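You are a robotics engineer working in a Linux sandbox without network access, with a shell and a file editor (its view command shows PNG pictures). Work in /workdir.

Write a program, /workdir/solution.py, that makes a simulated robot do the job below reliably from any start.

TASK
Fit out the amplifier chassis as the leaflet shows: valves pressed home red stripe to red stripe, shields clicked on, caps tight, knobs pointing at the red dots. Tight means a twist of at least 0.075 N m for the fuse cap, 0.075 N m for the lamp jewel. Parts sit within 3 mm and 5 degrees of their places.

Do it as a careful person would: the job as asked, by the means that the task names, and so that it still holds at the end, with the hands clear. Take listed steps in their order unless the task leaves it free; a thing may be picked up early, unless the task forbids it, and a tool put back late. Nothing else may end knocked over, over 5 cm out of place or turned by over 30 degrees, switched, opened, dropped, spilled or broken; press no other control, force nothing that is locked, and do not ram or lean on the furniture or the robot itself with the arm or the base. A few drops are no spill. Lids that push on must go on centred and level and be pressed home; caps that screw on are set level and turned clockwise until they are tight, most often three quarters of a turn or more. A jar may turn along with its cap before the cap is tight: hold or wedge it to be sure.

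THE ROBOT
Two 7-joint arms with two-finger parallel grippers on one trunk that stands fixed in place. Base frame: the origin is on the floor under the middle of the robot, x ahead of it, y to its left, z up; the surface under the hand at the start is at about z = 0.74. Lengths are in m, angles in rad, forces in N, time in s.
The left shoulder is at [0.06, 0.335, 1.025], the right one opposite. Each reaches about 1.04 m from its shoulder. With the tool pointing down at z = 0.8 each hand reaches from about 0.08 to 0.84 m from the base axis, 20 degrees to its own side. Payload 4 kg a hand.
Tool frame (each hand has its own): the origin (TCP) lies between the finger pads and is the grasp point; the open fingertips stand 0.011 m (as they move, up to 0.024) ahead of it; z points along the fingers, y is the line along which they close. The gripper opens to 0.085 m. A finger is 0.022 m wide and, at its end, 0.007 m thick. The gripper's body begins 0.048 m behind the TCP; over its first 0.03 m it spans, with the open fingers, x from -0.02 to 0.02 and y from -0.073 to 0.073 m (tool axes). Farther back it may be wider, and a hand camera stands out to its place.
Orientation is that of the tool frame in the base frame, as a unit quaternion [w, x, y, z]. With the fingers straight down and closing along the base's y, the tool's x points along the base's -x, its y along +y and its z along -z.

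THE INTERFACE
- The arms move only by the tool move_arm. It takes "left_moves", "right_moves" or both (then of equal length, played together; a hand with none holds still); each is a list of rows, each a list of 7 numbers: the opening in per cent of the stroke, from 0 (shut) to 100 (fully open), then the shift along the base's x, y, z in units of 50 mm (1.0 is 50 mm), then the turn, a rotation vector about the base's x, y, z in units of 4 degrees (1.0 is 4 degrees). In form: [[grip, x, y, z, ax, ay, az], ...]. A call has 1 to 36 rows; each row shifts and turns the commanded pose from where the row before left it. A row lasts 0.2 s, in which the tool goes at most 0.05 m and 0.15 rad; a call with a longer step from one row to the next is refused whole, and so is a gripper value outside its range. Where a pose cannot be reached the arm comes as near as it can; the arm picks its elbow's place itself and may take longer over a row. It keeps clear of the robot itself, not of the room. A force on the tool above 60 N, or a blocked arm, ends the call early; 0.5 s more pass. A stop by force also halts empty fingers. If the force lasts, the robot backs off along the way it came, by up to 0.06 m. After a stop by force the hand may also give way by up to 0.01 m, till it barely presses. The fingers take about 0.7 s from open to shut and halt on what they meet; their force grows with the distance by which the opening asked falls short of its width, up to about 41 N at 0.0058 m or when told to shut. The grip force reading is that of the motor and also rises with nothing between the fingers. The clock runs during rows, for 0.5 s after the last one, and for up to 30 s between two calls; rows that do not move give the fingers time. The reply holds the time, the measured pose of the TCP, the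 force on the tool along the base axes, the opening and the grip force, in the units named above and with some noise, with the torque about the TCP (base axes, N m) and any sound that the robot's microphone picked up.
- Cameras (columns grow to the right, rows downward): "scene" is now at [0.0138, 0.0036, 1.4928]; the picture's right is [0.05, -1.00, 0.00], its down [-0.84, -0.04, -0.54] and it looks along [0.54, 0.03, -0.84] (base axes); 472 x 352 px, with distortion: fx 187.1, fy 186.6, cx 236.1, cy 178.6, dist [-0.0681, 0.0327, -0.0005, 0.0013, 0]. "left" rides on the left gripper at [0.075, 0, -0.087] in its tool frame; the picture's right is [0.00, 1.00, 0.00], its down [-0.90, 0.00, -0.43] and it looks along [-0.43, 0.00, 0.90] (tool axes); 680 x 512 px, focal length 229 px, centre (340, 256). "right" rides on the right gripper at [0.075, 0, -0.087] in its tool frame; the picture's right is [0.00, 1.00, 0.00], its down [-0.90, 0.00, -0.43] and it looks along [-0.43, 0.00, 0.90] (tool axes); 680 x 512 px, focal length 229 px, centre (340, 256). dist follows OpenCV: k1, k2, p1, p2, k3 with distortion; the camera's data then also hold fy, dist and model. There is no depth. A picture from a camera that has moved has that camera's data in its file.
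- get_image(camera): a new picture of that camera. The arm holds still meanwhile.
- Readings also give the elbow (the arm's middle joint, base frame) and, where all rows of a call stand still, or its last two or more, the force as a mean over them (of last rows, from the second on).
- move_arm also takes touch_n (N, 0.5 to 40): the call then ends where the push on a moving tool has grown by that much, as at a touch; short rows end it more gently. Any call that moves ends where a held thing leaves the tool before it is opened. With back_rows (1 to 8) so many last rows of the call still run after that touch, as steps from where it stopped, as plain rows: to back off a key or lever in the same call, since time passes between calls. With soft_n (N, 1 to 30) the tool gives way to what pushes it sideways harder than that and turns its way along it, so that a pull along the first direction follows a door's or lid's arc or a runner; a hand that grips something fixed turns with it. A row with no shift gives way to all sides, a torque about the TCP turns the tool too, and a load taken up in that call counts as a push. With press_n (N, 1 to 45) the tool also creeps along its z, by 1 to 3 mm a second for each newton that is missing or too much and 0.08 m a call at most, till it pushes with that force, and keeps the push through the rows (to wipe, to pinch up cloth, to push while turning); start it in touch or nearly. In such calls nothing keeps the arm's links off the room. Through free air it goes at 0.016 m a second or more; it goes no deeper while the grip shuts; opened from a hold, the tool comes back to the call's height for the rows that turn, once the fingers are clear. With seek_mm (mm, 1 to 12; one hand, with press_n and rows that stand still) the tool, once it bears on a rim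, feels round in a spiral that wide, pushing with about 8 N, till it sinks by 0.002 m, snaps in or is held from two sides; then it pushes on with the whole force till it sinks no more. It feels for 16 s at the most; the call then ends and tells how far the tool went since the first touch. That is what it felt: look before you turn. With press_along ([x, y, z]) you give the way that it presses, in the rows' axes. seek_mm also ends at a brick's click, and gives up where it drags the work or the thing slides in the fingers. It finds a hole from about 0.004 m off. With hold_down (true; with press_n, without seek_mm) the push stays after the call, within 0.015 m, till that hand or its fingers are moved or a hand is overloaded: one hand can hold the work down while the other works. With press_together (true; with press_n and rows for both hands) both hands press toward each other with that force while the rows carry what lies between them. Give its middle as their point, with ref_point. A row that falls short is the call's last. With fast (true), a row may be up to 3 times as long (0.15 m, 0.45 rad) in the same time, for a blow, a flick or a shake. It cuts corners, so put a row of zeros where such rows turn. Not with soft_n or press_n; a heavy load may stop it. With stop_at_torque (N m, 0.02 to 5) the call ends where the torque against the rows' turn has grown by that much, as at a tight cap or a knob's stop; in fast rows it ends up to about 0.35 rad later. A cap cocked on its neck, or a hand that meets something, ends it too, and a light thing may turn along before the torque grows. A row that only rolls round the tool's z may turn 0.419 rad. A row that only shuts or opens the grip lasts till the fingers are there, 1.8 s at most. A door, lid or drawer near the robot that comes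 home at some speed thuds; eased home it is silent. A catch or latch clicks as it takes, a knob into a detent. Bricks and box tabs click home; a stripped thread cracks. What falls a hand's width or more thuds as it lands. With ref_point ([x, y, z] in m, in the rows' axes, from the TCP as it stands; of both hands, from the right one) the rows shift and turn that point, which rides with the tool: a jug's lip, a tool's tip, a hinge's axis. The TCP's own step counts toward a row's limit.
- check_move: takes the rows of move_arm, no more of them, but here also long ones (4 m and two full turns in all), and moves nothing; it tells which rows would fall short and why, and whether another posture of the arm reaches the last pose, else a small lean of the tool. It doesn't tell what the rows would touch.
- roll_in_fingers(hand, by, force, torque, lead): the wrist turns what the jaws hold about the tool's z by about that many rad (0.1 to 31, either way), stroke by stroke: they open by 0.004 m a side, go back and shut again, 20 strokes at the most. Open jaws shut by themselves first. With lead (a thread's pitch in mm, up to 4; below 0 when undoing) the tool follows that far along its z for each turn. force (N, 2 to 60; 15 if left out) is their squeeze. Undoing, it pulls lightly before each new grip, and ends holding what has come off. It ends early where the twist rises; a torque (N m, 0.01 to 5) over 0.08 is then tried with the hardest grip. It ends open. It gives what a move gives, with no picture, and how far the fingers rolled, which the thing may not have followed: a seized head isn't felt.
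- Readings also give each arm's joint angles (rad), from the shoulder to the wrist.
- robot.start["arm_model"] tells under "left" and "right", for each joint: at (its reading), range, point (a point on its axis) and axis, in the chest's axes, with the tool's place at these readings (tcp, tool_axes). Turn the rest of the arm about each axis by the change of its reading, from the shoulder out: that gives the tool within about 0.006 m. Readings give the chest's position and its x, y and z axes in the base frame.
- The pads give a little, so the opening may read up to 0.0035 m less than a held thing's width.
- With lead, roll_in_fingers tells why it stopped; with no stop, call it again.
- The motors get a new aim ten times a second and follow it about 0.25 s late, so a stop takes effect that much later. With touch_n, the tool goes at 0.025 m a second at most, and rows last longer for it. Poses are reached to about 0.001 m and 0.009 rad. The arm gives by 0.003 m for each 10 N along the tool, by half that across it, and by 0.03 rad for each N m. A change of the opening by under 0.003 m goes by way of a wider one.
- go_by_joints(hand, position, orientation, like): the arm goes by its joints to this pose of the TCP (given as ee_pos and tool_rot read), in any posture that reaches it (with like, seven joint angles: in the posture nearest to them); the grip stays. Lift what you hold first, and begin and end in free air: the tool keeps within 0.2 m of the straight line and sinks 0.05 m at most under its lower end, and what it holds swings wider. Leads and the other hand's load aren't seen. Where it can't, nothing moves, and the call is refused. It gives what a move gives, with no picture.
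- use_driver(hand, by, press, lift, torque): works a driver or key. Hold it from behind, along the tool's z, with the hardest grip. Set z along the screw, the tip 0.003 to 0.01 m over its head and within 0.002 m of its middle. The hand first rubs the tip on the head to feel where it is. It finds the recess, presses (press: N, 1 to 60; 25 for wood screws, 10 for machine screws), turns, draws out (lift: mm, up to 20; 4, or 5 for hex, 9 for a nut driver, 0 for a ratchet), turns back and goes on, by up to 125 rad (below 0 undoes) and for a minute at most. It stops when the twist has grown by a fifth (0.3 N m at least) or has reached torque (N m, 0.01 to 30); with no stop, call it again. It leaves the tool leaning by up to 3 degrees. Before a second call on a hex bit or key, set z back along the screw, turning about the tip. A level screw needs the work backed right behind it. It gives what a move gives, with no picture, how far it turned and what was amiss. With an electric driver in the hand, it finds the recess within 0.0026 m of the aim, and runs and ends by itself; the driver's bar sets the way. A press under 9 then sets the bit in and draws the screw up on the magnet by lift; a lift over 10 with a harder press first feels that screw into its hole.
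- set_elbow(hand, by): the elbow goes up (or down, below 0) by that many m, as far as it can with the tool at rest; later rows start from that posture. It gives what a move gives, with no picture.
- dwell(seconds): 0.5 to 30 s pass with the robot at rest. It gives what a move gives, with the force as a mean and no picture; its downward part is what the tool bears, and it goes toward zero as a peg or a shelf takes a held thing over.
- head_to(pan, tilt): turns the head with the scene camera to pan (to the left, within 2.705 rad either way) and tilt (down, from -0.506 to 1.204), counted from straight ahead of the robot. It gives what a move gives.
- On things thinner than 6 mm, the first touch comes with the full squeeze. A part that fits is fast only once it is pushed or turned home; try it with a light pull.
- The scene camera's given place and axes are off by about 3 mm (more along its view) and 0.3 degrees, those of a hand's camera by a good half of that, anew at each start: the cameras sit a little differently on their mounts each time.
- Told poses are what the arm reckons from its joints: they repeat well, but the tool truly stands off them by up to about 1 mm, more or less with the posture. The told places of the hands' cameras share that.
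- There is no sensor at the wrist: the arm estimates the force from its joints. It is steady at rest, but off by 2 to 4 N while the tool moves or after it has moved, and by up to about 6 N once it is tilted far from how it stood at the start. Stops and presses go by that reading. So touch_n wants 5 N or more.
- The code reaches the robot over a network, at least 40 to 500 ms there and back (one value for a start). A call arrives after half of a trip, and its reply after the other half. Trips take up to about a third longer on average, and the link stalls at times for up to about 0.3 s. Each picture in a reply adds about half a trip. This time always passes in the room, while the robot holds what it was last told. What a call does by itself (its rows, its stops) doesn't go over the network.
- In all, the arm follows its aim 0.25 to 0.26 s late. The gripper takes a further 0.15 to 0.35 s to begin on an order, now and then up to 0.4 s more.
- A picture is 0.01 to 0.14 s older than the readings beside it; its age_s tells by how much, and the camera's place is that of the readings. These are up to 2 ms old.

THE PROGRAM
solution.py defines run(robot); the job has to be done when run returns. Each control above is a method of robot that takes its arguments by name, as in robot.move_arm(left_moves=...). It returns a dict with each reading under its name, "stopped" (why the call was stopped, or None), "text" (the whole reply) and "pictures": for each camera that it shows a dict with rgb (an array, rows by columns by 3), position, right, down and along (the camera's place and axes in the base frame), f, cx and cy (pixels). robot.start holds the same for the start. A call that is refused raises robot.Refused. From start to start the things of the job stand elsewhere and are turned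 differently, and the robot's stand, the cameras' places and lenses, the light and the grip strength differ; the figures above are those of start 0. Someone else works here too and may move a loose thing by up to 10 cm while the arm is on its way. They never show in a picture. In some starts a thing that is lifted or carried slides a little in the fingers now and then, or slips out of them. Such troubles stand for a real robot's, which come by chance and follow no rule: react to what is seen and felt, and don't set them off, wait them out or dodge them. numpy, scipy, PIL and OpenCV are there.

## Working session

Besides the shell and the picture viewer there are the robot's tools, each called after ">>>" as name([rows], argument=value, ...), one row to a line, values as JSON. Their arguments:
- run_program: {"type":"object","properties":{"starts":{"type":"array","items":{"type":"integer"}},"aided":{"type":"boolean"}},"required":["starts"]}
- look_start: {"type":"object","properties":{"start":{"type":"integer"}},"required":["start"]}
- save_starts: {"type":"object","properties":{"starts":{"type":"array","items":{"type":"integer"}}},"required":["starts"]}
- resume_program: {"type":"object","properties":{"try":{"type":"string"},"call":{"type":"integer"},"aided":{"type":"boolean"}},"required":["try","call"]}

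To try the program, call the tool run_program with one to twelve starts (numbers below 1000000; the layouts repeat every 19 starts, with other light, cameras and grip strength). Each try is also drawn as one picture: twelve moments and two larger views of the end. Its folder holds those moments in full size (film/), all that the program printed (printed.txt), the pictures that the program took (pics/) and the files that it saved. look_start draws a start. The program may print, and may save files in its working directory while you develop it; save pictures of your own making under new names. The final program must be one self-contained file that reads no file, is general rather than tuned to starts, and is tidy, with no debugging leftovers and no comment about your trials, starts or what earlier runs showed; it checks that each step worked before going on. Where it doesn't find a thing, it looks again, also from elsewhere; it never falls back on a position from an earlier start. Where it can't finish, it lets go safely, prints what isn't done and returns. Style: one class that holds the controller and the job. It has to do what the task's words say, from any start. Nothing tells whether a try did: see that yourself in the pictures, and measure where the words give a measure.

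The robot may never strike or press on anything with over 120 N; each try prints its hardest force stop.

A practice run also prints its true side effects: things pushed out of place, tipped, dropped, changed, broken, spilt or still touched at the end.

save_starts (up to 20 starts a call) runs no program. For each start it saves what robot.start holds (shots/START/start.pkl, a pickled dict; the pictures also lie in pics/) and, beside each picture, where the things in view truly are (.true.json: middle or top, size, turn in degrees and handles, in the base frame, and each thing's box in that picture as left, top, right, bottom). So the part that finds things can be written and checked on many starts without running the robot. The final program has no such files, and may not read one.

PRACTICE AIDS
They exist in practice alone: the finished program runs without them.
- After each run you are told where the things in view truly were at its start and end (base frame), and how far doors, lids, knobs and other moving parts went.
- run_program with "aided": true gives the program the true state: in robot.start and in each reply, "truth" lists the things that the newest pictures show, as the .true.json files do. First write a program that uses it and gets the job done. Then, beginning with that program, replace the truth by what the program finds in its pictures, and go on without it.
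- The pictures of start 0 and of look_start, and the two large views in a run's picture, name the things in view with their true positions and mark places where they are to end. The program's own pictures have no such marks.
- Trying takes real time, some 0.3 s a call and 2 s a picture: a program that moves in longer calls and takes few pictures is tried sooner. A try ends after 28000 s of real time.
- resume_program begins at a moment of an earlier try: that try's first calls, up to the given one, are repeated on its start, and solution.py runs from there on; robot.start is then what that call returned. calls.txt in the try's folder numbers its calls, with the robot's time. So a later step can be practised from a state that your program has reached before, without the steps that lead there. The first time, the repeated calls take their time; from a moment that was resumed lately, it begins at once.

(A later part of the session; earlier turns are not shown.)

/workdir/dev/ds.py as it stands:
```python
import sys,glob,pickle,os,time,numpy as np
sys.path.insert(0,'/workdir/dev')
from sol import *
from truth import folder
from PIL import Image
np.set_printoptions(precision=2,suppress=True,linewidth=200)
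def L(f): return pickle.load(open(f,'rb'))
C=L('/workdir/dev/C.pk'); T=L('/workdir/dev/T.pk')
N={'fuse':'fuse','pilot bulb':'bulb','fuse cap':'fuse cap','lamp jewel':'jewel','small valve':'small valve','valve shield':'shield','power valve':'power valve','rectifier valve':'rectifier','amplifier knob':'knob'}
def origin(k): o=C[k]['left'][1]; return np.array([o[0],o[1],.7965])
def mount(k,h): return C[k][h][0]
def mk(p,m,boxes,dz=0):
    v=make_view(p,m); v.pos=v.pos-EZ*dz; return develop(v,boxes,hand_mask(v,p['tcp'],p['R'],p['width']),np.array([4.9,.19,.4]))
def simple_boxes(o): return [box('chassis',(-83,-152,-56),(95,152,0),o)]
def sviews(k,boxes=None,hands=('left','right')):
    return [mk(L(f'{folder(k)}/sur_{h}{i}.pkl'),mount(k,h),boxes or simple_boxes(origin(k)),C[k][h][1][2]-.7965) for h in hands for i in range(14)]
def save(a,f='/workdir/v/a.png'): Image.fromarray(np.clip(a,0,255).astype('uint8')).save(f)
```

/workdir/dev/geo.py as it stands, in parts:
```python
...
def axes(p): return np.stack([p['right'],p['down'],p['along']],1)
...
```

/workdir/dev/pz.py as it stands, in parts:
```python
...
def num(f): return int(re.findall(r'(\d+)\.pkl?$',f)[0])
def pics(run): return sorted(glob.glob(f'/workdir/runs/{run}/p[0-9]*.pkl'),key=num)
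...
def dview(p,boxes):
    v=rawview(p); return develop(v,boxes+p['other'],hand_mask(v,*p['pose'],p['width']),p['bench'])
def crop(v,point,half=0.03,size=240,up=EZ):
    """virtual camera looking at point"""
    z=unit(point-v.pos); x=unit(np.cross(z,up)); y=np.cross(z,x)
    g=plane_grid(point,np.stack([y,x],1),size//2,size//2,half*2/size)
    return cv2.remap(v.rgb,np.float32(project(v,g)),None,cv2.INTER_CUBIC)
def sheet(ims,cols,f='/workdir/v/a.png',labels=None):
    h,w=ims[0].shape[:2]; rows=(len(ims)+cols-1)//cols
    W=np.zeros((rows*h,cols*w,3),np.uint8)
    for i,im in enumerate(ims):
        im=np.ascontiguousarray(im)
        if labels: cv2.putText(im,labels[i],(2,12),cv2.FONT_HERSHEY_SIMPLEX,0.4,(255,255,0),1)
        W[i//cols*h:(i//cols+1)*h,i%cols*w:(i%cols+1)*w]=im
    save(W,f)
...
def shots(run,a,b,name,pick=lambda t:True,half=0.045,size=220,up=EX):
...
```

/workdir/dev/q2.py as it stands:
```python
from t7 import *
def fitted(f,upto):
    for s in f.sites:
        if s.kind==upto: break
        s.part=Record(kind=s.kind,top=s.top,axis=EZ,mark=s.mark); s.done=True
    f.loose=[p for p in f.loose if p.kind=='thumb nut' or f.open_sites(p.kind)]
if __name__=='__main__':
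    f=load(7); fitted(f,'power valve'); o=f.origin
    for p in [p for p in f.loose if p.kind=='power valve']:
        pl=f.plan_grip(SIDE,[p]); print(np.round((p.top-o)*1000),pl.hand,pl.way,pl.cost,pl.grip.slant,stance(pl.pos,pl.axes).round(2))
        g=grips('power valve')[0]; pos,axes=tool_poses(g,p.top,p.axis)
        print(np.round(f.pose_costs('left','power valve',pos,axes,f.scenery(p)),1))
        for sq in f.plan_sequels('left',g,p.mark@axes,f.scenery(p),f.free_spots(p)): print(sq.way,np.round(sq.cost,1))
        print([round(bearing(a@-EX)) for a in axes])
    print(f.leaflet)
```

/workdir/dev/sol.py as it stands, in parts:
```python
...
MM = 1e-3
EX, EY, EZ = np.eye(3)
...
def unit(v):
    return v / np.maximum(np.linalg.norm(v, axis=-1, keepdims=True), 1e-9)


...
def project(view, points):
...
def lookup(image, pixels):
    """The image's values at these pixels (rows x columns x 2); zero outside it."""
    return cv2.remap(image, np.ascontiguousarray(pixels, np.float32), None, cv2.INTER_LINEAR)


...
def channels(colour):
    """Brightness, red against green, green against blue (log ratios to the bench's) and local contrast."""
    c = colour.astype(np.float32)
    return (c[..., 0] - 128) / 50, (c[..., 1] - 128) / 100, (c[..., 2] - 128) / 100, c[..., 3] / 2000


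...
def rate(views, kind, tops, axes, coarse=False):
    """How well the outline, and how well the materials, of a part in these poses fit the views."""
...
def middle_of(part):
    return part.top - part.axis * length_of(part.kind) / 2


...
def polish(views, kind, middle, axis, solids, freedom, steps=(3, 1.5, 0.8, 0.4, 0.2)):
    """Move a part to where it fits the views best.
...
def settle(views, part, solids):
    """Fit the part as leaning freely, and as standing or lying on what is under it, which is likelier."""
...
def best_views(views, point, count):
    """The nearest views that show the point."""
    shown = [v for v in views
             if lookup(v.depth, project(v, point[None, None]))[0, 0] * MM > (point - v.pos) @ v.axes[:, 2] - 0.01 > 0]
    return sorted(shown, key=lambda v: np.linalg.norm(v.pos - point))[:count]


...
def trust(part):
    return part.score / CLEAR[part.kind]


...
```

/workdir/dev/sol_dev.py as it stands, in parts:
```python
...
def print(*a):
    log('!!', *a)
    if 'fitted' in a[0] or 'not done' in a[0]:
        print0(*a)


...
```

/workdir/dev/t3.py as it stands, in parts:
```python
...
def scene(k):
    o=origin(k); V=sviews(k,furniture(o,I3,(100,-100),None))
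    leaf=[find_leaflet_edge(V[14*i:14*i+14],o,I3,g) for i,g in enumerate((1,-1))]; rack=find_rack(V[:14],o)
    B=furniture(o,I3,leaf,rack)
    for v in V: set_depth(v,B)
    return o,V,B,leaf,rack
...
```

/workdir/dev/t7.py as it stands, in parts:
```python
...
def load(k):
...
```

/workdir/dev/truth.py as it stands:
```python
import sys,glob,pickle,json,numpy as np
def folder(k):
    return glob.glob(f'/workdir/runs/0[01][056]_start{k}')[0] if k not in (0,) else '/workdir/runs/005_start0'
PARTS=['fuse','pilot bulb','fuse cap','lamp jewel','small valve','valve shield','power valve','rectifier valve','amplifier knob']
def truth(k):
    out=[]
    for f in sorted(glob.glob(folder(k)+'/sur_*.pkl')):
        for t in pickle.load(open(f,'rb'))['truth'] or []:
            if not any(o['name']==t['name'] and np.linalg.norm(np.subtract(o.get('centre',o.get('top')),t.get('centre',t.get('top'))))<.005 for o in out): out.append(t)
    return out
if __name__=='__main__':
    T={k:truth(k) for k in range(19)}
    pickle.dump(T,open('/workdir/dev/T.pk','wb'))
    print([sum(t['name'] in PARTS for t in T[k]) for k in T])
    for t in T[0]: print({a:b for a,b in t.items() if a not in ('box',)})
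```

View /workdir/v/a.png

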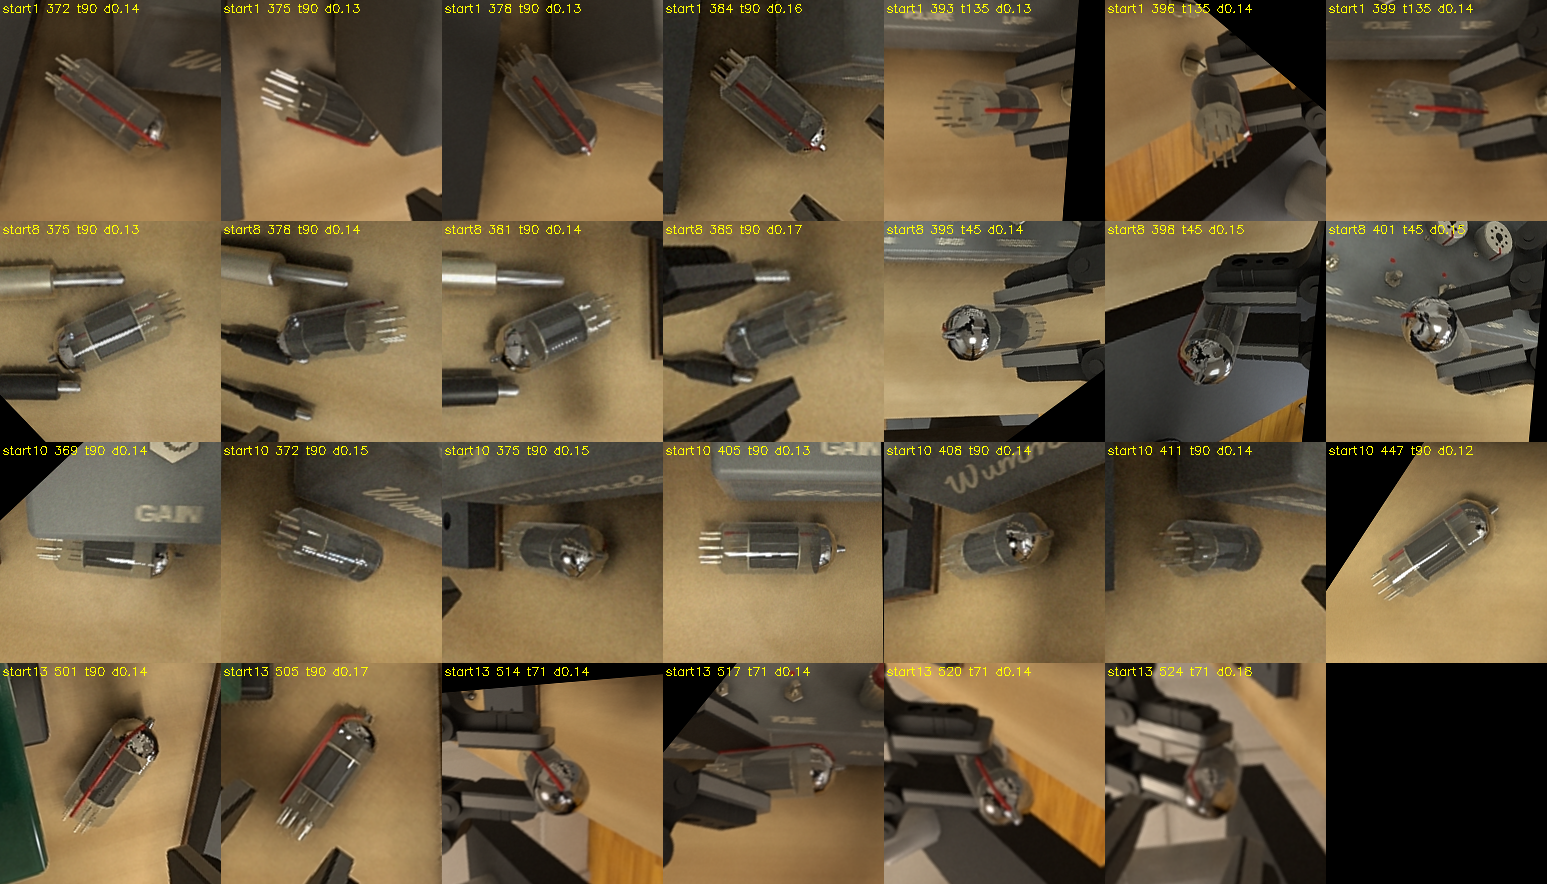

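```bash
cd /workdir/dev; export OMP_NUM_THREADS=1 OPENBLAS_NUM_THREADS=1; cat > q9.py <<'E'
from q2 import *
from pz import *
cases=[]
def boxes_of(run):
    return L(sorted(glob.glob(f'/workdir/runs/{run}/grasp_*.pk'),key=num)[0])['boxes']
for run,calls,ax in (('016_start1',(372,375,378),(-.57,-.82)),('016_start8',(375,378,381),(-.43,.9)),('016_start10',(369,372,375),(-.06,-1)),('016_start10',(405,408,411),(-.06,-1)),('016_start10',(447,450,453),None),('016_start13',(495,498,501),(.82,-.57))):
    B=boxes_of(run); P=[L(f) for f in pics(run) if calls[0]-1<=num(f)<=calls[-1]]
    V=[dview(p,B) for p in P]; t=[t for t in P[-1]['truth'] if t['name']=='small valve' and t['tilt']>60][0]
    if ax is None: ax=(np.cos(np.radians(t['yaw']-90)),np.sin(np.radians(t['yaw']-90)))
    cases.append((run[4:]+str(calls[0]),V,B,np.array(t['centre']),unit(np.array([*ax,0]))))
for k,ax in ((1,(-.57,-.82)),(8,(-.43,.9)),(10,(-.06,-1)),(13,(.82,-.57)),(11,None)):
    f=load(k); p=[p for p in f.loose if p.kind=='small valve' and abs(p.axis[2])<.6 and trust(p)>.58][0]
    o,V,B,leaf,rack=t3.scene(k); cases.append((f'far{k}',best_views(V,middle_of(p),7),B,middle_of(p),p.axis if ax is None else unit(np.array([*ax,0]))))
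pickle.dump(cases,open('../v/lying.pk','wb'))
E
python3 q9.py; cat > q10.py <<'E'
from pz import *
np.set_printoptions(precision=2,suppress=True,linewidth=220)
for name,V,B,m,a in L('../v/lying.pk'):
    fits=[polish(V,'small valve',m,s*a,B,'swivel') for s in (1,-1)]
    p=fits[0]; ss=np.array([2,5,10,14,44,48,53,56]); R=[]
    for v in V:
        side=unit(np.cross(p.axis,v.pos-m)); pts=p.top+(ss[:,None,None]-58)*MM*p.axis+np.linspace(-5,5,9)[:,None]*MM*side
        px=project(v,pts); t=unit(project(v,pts+p.axis*MM)-px); e=(lookup(v.edges,px)[...,:2]-128.)/60
        par=e[...,0]*(t[...,1]**2-t[...,0]**2)-e[...,1]*2*t[...,0]*t[...,1]
        c=channels(lookup(v.colour,px)); seen=lookup(v.depth,px)*MM>(pts-v.pos)@v.axes[:,2]-.004
        R.append([np.where(seen,x,np.nan).mean(1) for x in (par,c[2],c[3]*10)])
    R=np.nanmean(R,0); print(name,len(V),np.array([trust(f) for f in fits]),'par',R[0],'gb',R[1],'busy',R[2])
E
python3 q10.py 2>/dev/null
```

```text
Traceback (most recent call last):
  File "/workdir/dev/q9.py", line 13, in <module>
    o,V,B,leaf,rack=t3.scene(k); cases.append((f'far{k}',best_views(V,middle_of(p),7),B,middle_of(p),p.axis if ax is None else unit(np.array([*ax,0]))))
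                    ~~~~~~~~^^^
  File "/workdir/dev/t3.py", line 5, in scene
    o=origin(k); V=sviews(k,furniture(o,I3,(100,-100),None))
                   ~~~~~~^^^^^^^^^^^^^^^^^^^^^^^^^^^^^^^^^^^
  File "/workdir/dev/ds.py", line 16, in sviews
    return [mk(L(f'{folder(k)}/sur_{h}{i}.pkl'),mount(k,h),boxes or simple_boxes(origin(k)),C[k][h][1][2]-.7965) for h in hands for i in range(14)]
               ~^^^^^^^^^^^^^^^^^^^^^^^^^^^^^^^
  File "/workdir/dev/ds.py", line 7, in L
    def L(f): return pickle.load(open(f,'rb'))
                                 ~~~~^^^^^^^^
FileNotFoundError: [Errno 2] No such file or directory: '/workdir/runs/016_start8/sur_left0.pkl'
```

```bash
cd /workdir/dev; export OMP_NUM_THREADS=1 OPENBLAS_NUM_THREADS=1; grep -n folder ds.py | head -3; sed -i "s#^def folder(k).*#def folder(k): return os.path.dirname(sorted(glob.glob(f'/workdir/runs/*_start{k}/sur_left0.pkl'))[-1])#" ds.py; grep -q 'import os' ds.py || sed -i '1i import os' ds.py; python3 q9.py && python3 q10.py 2>/dev/null
```

```text
4:from truth import folder
16:    return [mk(L(f'{folder(k)}/sur_{h}{i}.pkl'),mount(k,h),boxes or simple_boxes(origin(k)),C[k][h][1][2]-.7965) for h in hands for i in range(14)]Traceback (most recent call last):
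  File "/workdir/dev/q9.py", line 13, in <module>
    o,V,B,leaf,rack=t3.scene(k); cases.append((f'far{k}',best_views(V,middle_of(p),7),B,middle_of(p),p.axis if ax is None else unit(np.array([*ax,0]))))
                    ~~~~~~~~^^^
  File "/workdir/dev/t3.py", line 5, in scene
    o=origin(k); V=sviews(k,furniture(o,I3,(100,-100),None))
                   ~~~~~~^^^^^^^^^^^^^^^^^^^^^^^^^^^^^^^^^^^
  File "/workdir/dev/ds.py", line 17, in sviews
    return [mk(L(f'{folder(k)}/sur_{h}{i}.pkl'),mount(k,h),boxes or simple_boxes(origin(k)),C[k][h][1][2]-.7965) for h in hands for i in range(14)]
               ~^^^^^^^^^^^^^^^^^^^^^^^^^^^^^^^
  File "/workdir/dev/ds.py", line 8, in L
    def L(f): return pickle.load(open(f,'rb'))
                                 ~~~~^^^^^^^^
FileNotFoundError: [Errno 2] No such file or directory: '/workdir/runs/016_start8/sur_left0.pkl'
```

```bash
cd /workdir/dev; export OMP_NUM_THREADS=1 OPENBLAS_NUM_THREADS=1; sed -i "s#^from truth import folder#def folder(k): return os.path.dirname(sorted(glob.glob(f'/workdir/runs/*_start{k}/sur_left0.pkl'))[-1])#" ds.py; python3 q9.py && python3 q10.py 2>/dev/null
```

```text
start1372 3 [0.65 0.69] par [0.71 0.47 0.25 0.24 0.04 0.19 0.08 0.27] gb [-0.13 -0.21 -0.23 -0.2  -0.23 -0.22 -0.12 -0.14] busy [0.66 0.53 0.4  0.32 0.24 0.34 0.33 0.36]
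start8375 3 [0.76 0.64] par [ 0.2   0.3   0.29  0.37  0.06  0.15 -0.32 -0.  ] gb [-0.07 -0.13 -0.16 -0.18 -0.24 -0.27 -0.1  -0.14] busy [0.32 0.44 0.38 0.43 0.4  0.42 0.49 0.5 ]
start10369 3 [0.72 0.69] par [ 0.35 -0.1  -0.1   0.06  0.26  0.    0.01  0.03] gb [-0.07 -0.11 -0.18 -0.23 -0.25 -0.27 -0.2  -0.1 ] busy [0.24 0.29 0.47 0.32 0.45 0.47 0.48 0.27]
start10405 3 [0.82 0.75] par [ 0.36  0.34 -0.1   0.26 -0.03 -0.36 -0.42 -0.05] gb [-0.12 -0.11 -0.17 -0.2  -0.26 -0.25 -0.11 -0.12] busy [0.38 0.43 0.46 0.36 0.31 0.37 0.28 0.28]
start10447 3 [0.73 0.7 ] par [ 0.64  0.47  0.42  0.2   0.21 -0.03 -0.05 -0.16] gb [-0.08 -0.14 -0.16 -0.16 -0.24 -0.23 -0.15 -0.14] busy [0.52 0.51 0.37 0.27 0.23 0.28 0.24 0.3 ]
start13495 3 [0.77 0.68] par [ 0.41  0.5   0.17  0.22  0.17  0.4  -0.21  0.22] gb [-0.08 -0.12 -0.17 -0.19 -0.23 -0.23 -0.07 -0.09] busy [0.46 0.45 0.38 0.55 0.48 0.44 0.55 0.5 ]
far1 7 [0.56 0.56] par [ 0.31  0.45 -0.04  0.57  0.48  0.33 -0.32  0.15] gb [-0.16 -0.19 -0.21 -0.24 -0.28 -0.29 -0.21 -0.08] busy [0.54 0.56 0.44 0.39 0.57 0.56 0.59 0.38]
far8 7 [0.65 0.58] par [ 0.18  0.3   0.09  0.42 -0.02 -0.17 -0.49 -0.11] gb [-0.09 -0.12 -0.17 -0.2  -0.25 -0.28 -0.19 -0.1 ] busy [0.33 0.4  0.4  0.46 0.53 0.62 0.69 0.56]
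far10 7 [0.81 0.75] par [ 0.1   0.2   0.02  0.04 -0.05  0.   -0.43  0.13] gb [-0.13 -0.17 -0.18 -0.21 -0.25 -0.3  -0.17 -0.11] busy [0.4  0.47 0.33 0.31 0.37 0.48 0.47 0.42]
far13 7 [0.71 0.71] par [ 0.3   0.33  0.17  0.49 -0.01  0.23 -0.4   0.11] gb [-0.18 -0.21 -0.2  -0.2  -0.27 -0.26 -0.1  -0.04] busy [0.53 0.62 0.51 0.41 0.57 0.69 0.56 0.47]
far11 7 [0.85 0.71] par [ 0.06  0.29 -0.05 -0.3  -0.25 -0.33 -0.09 -0.03] gb [-0.17 -0.19 -0.22 -0.23 -0.22 -0.29 -0.22 -0.14] busy [0.45 0.46 0.36 0.46 0.46 0.81 0.82 0.69]
```

```bash
cd /workdir/dev; export OMP_NUM_THREADS=1 OPENBLAS_NUM_THREADS=1; cat > q8.py <<'E'
from pz import *
I,Lb=[],[]
for run,a,b,n in (('016_start7',126,137,3),('016_start7',291,308,4),('016_start7',510,523,3),('016_start7',555,604,8),('016_start7',611,640,3),('016_start13',128,260,14)):
    i,l=shots(run,a,b,'bulb',half=.035); i,l=zip(*[(x,y) for x,y in zip(i,l) if float(y[-4:])<(.2 if a!=611 else .3)][:n]); I+=i; Lb+=l
sheet(I,7,labels=Lb)
E
python3 q8.py; grep -B3 -A3 -E 'missed' ../runs/016_start13/log.txt | cut -c1-170;  grep -E 'push|search' ../runs/016_start13/log.txt | cut -c1-170; cat ../runs/016*/log.txt | grep -E ' (press|seek) ' | grep False | awk '{print $2}' | sort | uniq -c; grep -A4 -E ' seek ' ../runs/016*/log.txt | grep -E 'seek|check' | grep -v move_arm| cut -c9-150
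```

```text
329#243 grasp left slant 90 pass 5.70 [ -6.   -1.  -80.8]
338#247   glimpse 0.86 bulb@[ 53 318 -51] tilt 87 tr 1.06 |err [0.  0.3 0.6] ttilt 88
344#251   shut 0.00 16.10 off [1.9 1.  4.7] F [0.2, 0.3, 7.7]
348#253 !! bulb: the fingers missed the bulb
368#264 seen left bulb@[ 47 317 -52] tilt 85 tr 1.04 |err [ 0.1  0.1 -0. ] ttilt 88 sg inf was 1.03
368#264 grasp left slant 90 pass 5.99 [ -4.5  -0.6 -82.5]
378#268   glimpse 0.85 bulb@[ 47 316 -52] tilt 90 tr 1.09 |err [ 0.2 -0.3 -0.3] ttilt 88
172#137 push left [-28 317 -29] [-0.  17.5 67.3] [22.1 -9.3  0. ]
211#163 search [  7 309  15] bulb@[ 10 313 -51] tilt 81 tr 0.67 |err [0.  1.  0.4] ttilt 88
229#172 push left [-20 315 -27] [ -17.5   -0.  -107.4] [22.9 -7.2  0. ]
261#198 search [  1 322  16] bulb@[ 10 313 -51] tilt 90 tr 0.91 |err [-8.   0.7  0.9] ttilt 88
273#207 push left [  3 304 -29] [ 0.  17.5 96.4] [71.6  8.   0. ]
310#233 search [ 61 308  13] bulb@[ 53 318 -50] tilt 88 tr 1.02 |err [-0.1  0.6  1.3] ttilt 88
     26 press
      5 seek
016_start1/log.txt:898#419   seek [-1.   3.3  2.1] False [8.7, -4.6, 6.9]
016_start1/log.txt:925#425   seek [0.6 5.5 1.1] False [7.8, -1.9, 7.7]
016_start1/log.txt-941#435 check small valve@[ 1 45 36] tilt 23 tr 0.63 mark 174.2 |err [-0.8 -3.3  3.2] ttilt 141 sg 3.80 off [ 0.8 20.7 -0. 
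016_start1/log.txt-954#444 check small valve@[ 2 39 36] tilt 9 tr 0.37 mark -121.6 |err [ 0.4 -9.2  3.5] ttilt 141 sg 3.76 off [6.7 4.  2.2] o
016_start10/log.txt:582#294   seek [-1.8  0.7  0.1] True [2.5, 0.6, -0.3]
016_start10/log.txt-598#304 check small valve@[  0 125  33] tilt 0 tr 0.74 mark 175.7 |err [ 1.5 -0.8  0. ] ttilt 0 merr -0.3 sg 0.83 off [0.2
016_start10/log.txt-611#313 check small valve@[ -1 125  33] tilt 0 tr 0.87 mark 176.2 |err [ 0.5 -0.4  0. ] ttilt 0 merr 0.2 sg 0.71 off [-0.8
016_start10/log.txt:1066#561   seek [-1.2  0.2  0.2] True [0.6, 1.3, 0.0]
016_start10/log.txt-1078#571 check shield@[ 0 35 33] tilt 0 tr 0.83 |err [ 1. -1.  0.] ttilt 0 sg inf off [-0.2 -0.2  0. ] other 0.03 [ 0.1 -0
016_start12/log.txt:742#403   seek [  5.1  -4.4 -23.1] False [4.9, -2.1, 10.4]
016_start12/log.txt-754#413 check small valve@[ 0 33 33] tilt 0 tr 0.21 mark None sg inf off [-0.2 -2.2  0. ] other 0.13 [-0.2 -2.  -4.1] 12.6
016_start12/log.txt:1476#865   seek [ 1.1 -0.9 -0.4] True [-0.7, 0.7, 2.1]
016_start12/log.txt-1492#875 check knob@[-59  26  11] tilt 0 tr 0.76 mark 2.7 |err [-1.2  0.1  0. ] ttilt 0 merr -0.3 sg 0.47 off [-0.6  0.   
016_start13/log.txt:514#339   seek [-0.6  0.1 -0.2] False [-0.2, -0.5, -0.1]
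016_start13/log.txt-524#349 check fuse@[ -58 -122   15] tilt 0 tr 0.78 |err [-0.3  0.6 -0. ] ttilt 0 sg inf off [-0.8  0.2  0. ] other 0.04 [-
016_start13/log.txt:1033#609   seek [ 0.1 -1.3 -0.4] True [1.4, 0.6, -0.7]
016_start13/log.txt-1043#619 check shield@[ 0 80 33] tilt 0 tr 0.88 |err [0.3 0.6 0. ] ttilt 0 sg inf off [0.4 0.  0. ] other 0.01 [ 0.5  0.2 
016_start17/log.txt:224#150   seek [-0.2  1.3 -0.6] True [-0.3, 0.0, 1.1]
016_start17/log.txt-236#160 check bulb@[-58 -72  14] tilt 0 tr 0.91 |err [0.6 1.2 0. ] ttilt 0 sg inf off [ 0.2 -0.2  0. ] other 0.02 [ 0.2 -0
016_start17/log.txt:798#409   seek [-1.3 -0.  -0.4] True [1.9, 0.5, 0.3]
016_start17/log.txt-810#419 check shield@[ 0 35 33] tilt 0 tr 0.85 |err [0.1 1.1 0. ] ttilt 0 sg inf off [-0.4 -0.2  0. ] other 0.00 [-0.1 -0.
016_start18/log.txt:239#180   seek [ 1.5 -2.3 -0.9] False [0.8, 0.7, 1.2]
016_start18/log.txt-249#190 check fuse@[ -58 -122   15] tilt 0 tr 0.67 |err [-1.4 -0.2 -0. ] ttilt 0 sg inf off [-0.4  0.   0. ] other 0.06 [-
016_start18/log.txt:967#551   seek [-2.   2.1 -0.1] True [-0.2, 0.5, -1.4]
016_start18/log.txt-983#561 check power valve@[  1 -67  41] tilt 0 tr 0.82 mark 176.9 |err [1.1 0.7 0. ] ttilt 1 merr 0.9 sg 0.57 off [1. 1. 0
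016_start18/log.txt-1002#573 check power valve@[  0 -67  41] tilt 0 tr 0.80 mark 176.2 |err [0.5 0.3 0. ] ttilt 1 merr 0.2 sg 0.55 off [0.4 0.
016_start8/log.txt:1057#558   seek [ 2.   1.1 -0.1] True [-1.4, -0.5, 2.1]
016_start8/log.txt-1075#568 check power valve@[  0 -68  41] tilt 0 tr 0.81 mark 179.2 |err [ 0.3 -0.7  0. ] ttilt 0 merr 3.2 sg 0.65 off [0.4 
016_start8/log.txt:1132#595   seek [0.1 1.2 0.5] True [0.4, -3.6, 0.1]
016_start8/log.txt-1146#605 check power valve@[ -1 -18  41] tilt 0 tr 0.80 mark -177.9 |err [-1.  -0.9  0. ] ttilt 0 merr 2.1 sg 0.78 off [-1.
016_start8/log.txt:1262#667   seek [-0.1  0.4 -0.6] True [-0.7, -2.8, 0.6]
016_start8/log.txt-1276#677 check knob@[-58 118  11] tilt 0 tr 0.83 mark 0.3 |err [-0.  -1.6  0. ] ttilt 0 merr -0.7 sg 0.47 off [-0.4 -0.6  0
016_start8/log.txt:1335#703   seek [-1.2  0.5 -1.2] True [1.2, -2.8, 1.5]
016_start8/log.txt-1348#713 check knob@[-58  72  11] tilt 0 tr 0.83 mark -0.1 |err [ 0.2 -1.4  0. ] ttilt 0 merr -0.1 sg 0.48 off [ 0.  -0.4  
016_start8/log.txt:1509#799   seek [-1.2  1.2  0.1] True [-0.4, -3.0, 1.0]
016_start8/log.txt-1521#809 check knob@[-58  26  11] tilt 0 tr 0.84 mark -0.0 |err [-0.1 -1.6  0. ] ttilt 0 merr -0.0 sg 0.48 off [-0.2 -0.6  
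```

View /workdir/v/a.png

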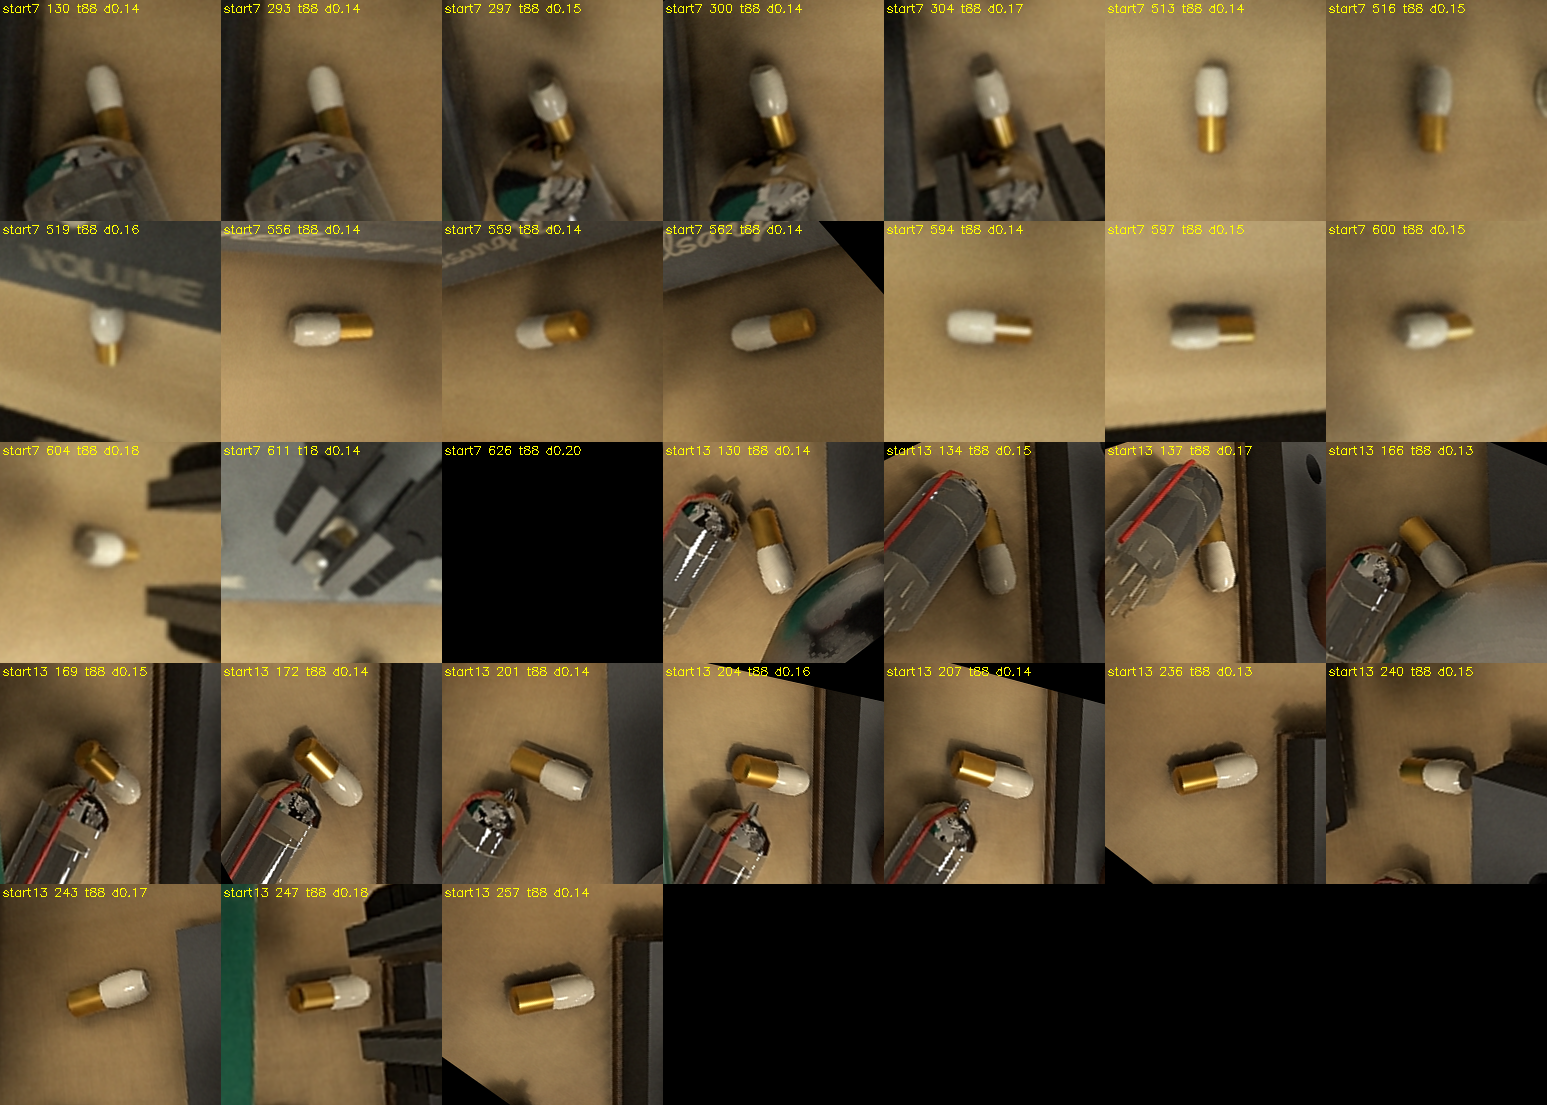

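```bash
cd /workdir/runs; sed -n '304,309p' 016_start7/calls.txt | cut -c1-300; grep -B12 -A12 '742#403   seek' 016_start12/log.txt | cut -c1-200; grep -E 'knob' 016_start17/log.txt | tail -32 | cut -c1-150 | head -26
```

```text
304 440.6 s get_image
305 442.1 s move_arm
306 443.4 s move_arm
307 445.4 s move_arm
308 447.2 s move_arm
309 447.9 s check_move
647#361   shut 21.10 21.10 off [-0.2 -0.  -0. ] F [-0.7, 1.3, -0.6]
670#373 check small valve@[-2 80 33] tilt 0 tr 0.87 mark 178.7 |err [-1.1  0.4 -1. ] ttilt 1 merr -0.3 sg 0.92 off [-1.4  0.2  0. ] other 0.04 [0.  0.3 0.6] 2.97 True
680#382 seen left small valve@[-71 164 -21] tilt 18 tr 0.80 mark -65.6 |err [-5.4 -7.6 -1. ] ttilt 25 sg 3.13 was 1.04
680#382 grasp right slant 0 insert 5.24 [-8.2 16.2 86.7]
699#389   glimpse 0.50 small valve@[-71 164 -21] tilt 18 tr 0.71 mark -66.7 |err [-5.4 -7.6 -1. ] ttilt 25
705#393   shut 22.70 20.70 off [0.6 1.2 0.2] F [2.5, 4.6, 1.8]
707#394 on right insert 0.61 [ -0.3  -0.4 -30. ]
719#398   load small valve@[-1 35 52] tilt 0 tr 0.71 mark 179.8 |err [-7.5  4.7 -2.1] ttilt 34 turned -4.16 sg 3.63
719#398   hover small valve@[-1 35 52] tilt 0 tr 0.71 mark 179.8 |err [-7.5  4.7 -2.1] ttilt 34 marks 8 [ 0.1 -0.3  0. ]
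723#401   touch [ 0.7 -0.5 -3.8] False [0.6, 1.0, 1.5]
725#402   press [  2.9   0.3 -16.7] False [2.1, -1.1, 10.2]
725#403   > move_arm {'press_n': 16, 'seek_mm': 3}  ['the right tool went since the first touch: [0.002, -0.0046, -0.0061]']
742#403   seek [  5.1  -4.4 -23.1] False [4.9, -2.1, 10.4]
754#413 check small valve@[ 0 33 33] tilt 0 tr 0.21 mark None sg inf off [-0.2 -2.2  0. ] other 0.13 [-0.2 -2.  -4.1] 12.63 False
780#431 search [ 0 35 62] small valve@[19 24 18] tilt 65 tr 0.85 mark -130.5 |err [ 0.9  0.1 -0.7] ttilt 64
794#440 seen right small valve@[19 24 18] tilt 65 tr 0.80 mark None |err [ 0.9  0.3 -0.7] ttilt 64 sg inf was 0.85
794#440 grasp right slant 45 stand 4.63 [ -2.2 -21.4 148.7]
801#444   glimpse 0.73 small valve@[19 24 18] tilt 65 tr 0.82 mark None |err [ 0.9 -0.1 -1. ] ttilt 64
807#447   shut 20.80 21.20 off [-0.6  0.5 -0.2] F [-0.1, 0.2, 1.5]
809#448 on right stand 3.61 [-44.9  -0.  -90. ]
819#451   down small valve@[-166   21  -27] tilt 0 tr 1.00 mark None above -1.05
837#464 seen left small valve@[-166   21  -27] tilt 0 tr 0.97 mark -23.1 |err [-0.7  0.8  0. ] ttilt 0 merr 0.9 sg 1.18 was 1.00
837#464 grasp left slant 0 insert 0.53 [   0.    0. -140.]
844#468   glimpse 0.96 small valve@[-166   20  -27] tilt 0 tr 1.08 mark -23.0 |err [-0.3  0.6  0. ] ttilt 0 merr 1.0
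850#472   shut 20.80 21.30 off [-0.   0.1  0.5] F [1.2, -0.8, -1.0]
1271#656   load knob@[-58 -20  36] tilt 0 tr 0.87 mark 0.1 |err [ 0.1  1.1 -0. ] ttilt 0 merr 0.1 turned -0.30 sg 1.04
1271#656   hover knob@[-58 -20  36] tilt 0 tr 0.87 mark -0.2 |err [ 0.1  1.1 -0. ] ttilt 0 merr -0.2 marks 3 [-0.2 -0.   0. ]
1286#668 check knob@[-58 -20  11] tilt 0 tr 0.75 mark 0.2 |err [0.1 1.4 0. ] ttilt 0 merr 0.2 sg 0.48 off [-0.4  0.   0. ] other 0.02 [-0.1 -0.2  0.8]
1301#677 seen right knob@[  -1 -271  -48] tilt 0 tr 0.78 mark 9.8 |err [0.1 0.9 0.5] ttilt 0 merr -0.2 sg 0.39 was 0.80
1306#681   glimpse 0.66 knob@[  -1 -271  -48] tilt 0 tr 0.82 mark 9.8 |err [-0.   1.   0.5] ttilt 0 merr -0.2
1323#689   load knob@[-58  25  37] tilt 0 tr 0.82 mark 0.0 |err [-0.3  1.7  1. ] ttilt 0 merr 0.0 turned 0.51 sg 0.78
1323#689   hover knob@[-58  25  37] tilt 0 tr 0.82 mark 0.6 |err [-0.3  1.7  1. ] ttilt 0 merr 0.6 marks 4 [-0.2 -0.3  0. ]
1341#702 check knob@[-58  26  11] tilt 0 tr 0.70 mark -0.2 |err [0.3 1.4 0. ] ttilt 0 merr -0.2 sg 0.47 off [-0.2  0.   0. ] other 0.04 [-0.  -0.   0.
1357#711 seen right knob@[ -51 -248  -48] tilt 0 tr 0.78 mark 94.7 |err [0.6 1.6 0.5] ttilt 0 merr -0.3 sg 0.45 was 0.83
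1365#715   glimpse 0.72 knob@[ -51 -248  -48] tilt 0 tr 0.83 mark 94.6 |err [0.6 1.6 0.5] ttilt 0 merr -0.4
1386#724   load knob@[-59  72  36] tilt 0 tr 0.83 mark -0.0 |err [-0.3  1.7 -0.3] ttilt 1 merr 1.0 turned -0.42 sg 0.80
1386#724   hover knob@[-59  72  36] tilt 0 tr 0.83 mark -0.5 |err [-0.3  1.7 -0.3] ttilt 1 merr 0.5 marks 2 [-0.1  0.4  0. ]
1405#736 check knob@[-58  72  11] tilt 0 tr 0.87 mark -1.0 |err [0.5 1.4 0. ] ttilt 0 merr -1.0 sg 0.49 off [0. 0. 0.] other 0.04 [-0.4  0.1  1.2] 0.4
1422#745 unclear right knob@[-139 -391  -46] tilt 90 tr 0.55 mark None
1422#745 !! knob: the knob is not plain to see
1433#754 unclear right knob@[-144 -391  -46] tilt 90 tr 0.56 mark None
1433#754 !! knob: the knob is not plain to see
1451#765 !! knob: the knob is not there
1468#776 unclear right knob@[-136 -391  -46] tilt 90 tr 0.52 mark None
1468#776 !! knob: the knob is not plain to see
1487#787 unclear left knob@[-141 -443  -47] tilt 49 tr 0.51 mark None
1487#787 !! knob: the knob is not plain to see
1497#796 unclear left knob@[-138 -442  -47] tilt 52 tr 0.58 mark None
1497#796 !! knob: the knob is not plain to see
1508#805 unclear left knob@[-138 -442  -47] tilt 52 tr 0.53 mark None
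1508#805 !! knob: the knob is not plain to see
```

```bash
cd /workdir/dev; export OMP_NUM_THREADS=1 OPENBLAS_NUM_THREADS=1; cat > q11.py <<'E'
from pz import *
np.set_printoptions(precision=2,suppress=True,linewidth=220)
run='016_start12'; S=L(f'../runs/{run}/grasp_382.pk'); B=S['boxes']; o=S['origin']
P=[L(f) for f in pics(run) if 374<=num(f)<=389]; V=[dview(p,B) for p in P]
t=min([t for t in P[0]['truth'] if t['name']=='small valve'],key=lambda t:np.linalg.norm(t['centre']-o-[-.07,.17,-.02])); print(t['centre']-o,t['tilt'],t['yaw'],np.round((S['rack'].centre-o)*1000))
S0=L(sorted(glob.glob(f'../runs/{run}/grasp_3*.pk'),key=num)[-2])
for p in S0['loose']:
    if np.linalg.norm(middle_of(p)-t['centre'])<.03:
        print('before',p.kind,(middle_of(p)-o)*1000,p.axis,trust(p)); q=settle(V[:3],p,B); print('  ->',(middle_of(q)-o)*1000,q.axis,trust(q))
        for steps in ((1.5,.8,.4),(.8,.4)):
            q=polish(V[:3],p.kind,middle_of(p),p.axis,B,'free',steps); print('  ->',(middle_of(q)-o)*1000,q.axis,trust(q),rate(V[:3],q.kind,q.top[None],q.axis[None]))
w=S['plan'].part; print('wrong',rate(V[:3],w.kind,w.top[None],w.axis[None]))
ims=[]
for v in V:
    x=Record(**vars(v)); x.rgb=v.rgb.copy()
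    for part,c in ((w,(255,0,255)),(q,(0,255,0))):
      for pt in (part.top,part.top-part.axis*.058): cv2.circle(x.rgb,tuple(np.round(project(v,pt)).astype(int).tolist()),1,c,1)
    ims.append(crop(x,np.array(t['centre']),0.055,300,up=EX))
sheet(ims,4)
E
python3 q11.py
```

```text
[-0.07  0.17 -0.02] 25 42.0 [ -2. 240. -46.]
before small valve [-65.41 172.21 -19.86] [-0.02 -0.39  0.92] 1.036885700055531
  -> [-66.15 172.46 -19.16] [ 0.01 -0.42  0.91] 0.7780568408114569
  -> [-66.15 172.9  -19.58] [ 0.01 -0.42  0.91] 0.7653107600552694 (array([0.56], dtype=float32), array([0.6], dtype=float32))
  -> [-66.2  172.58 -19.71] [ 0.01 -0.41  0.91] 0.7617792912891932 (array([0.56], dtype=float32), array([0.59], dtype=float32))
wrong (array([0.54], dtype=float32), array([0.72], dtype=float32))
```

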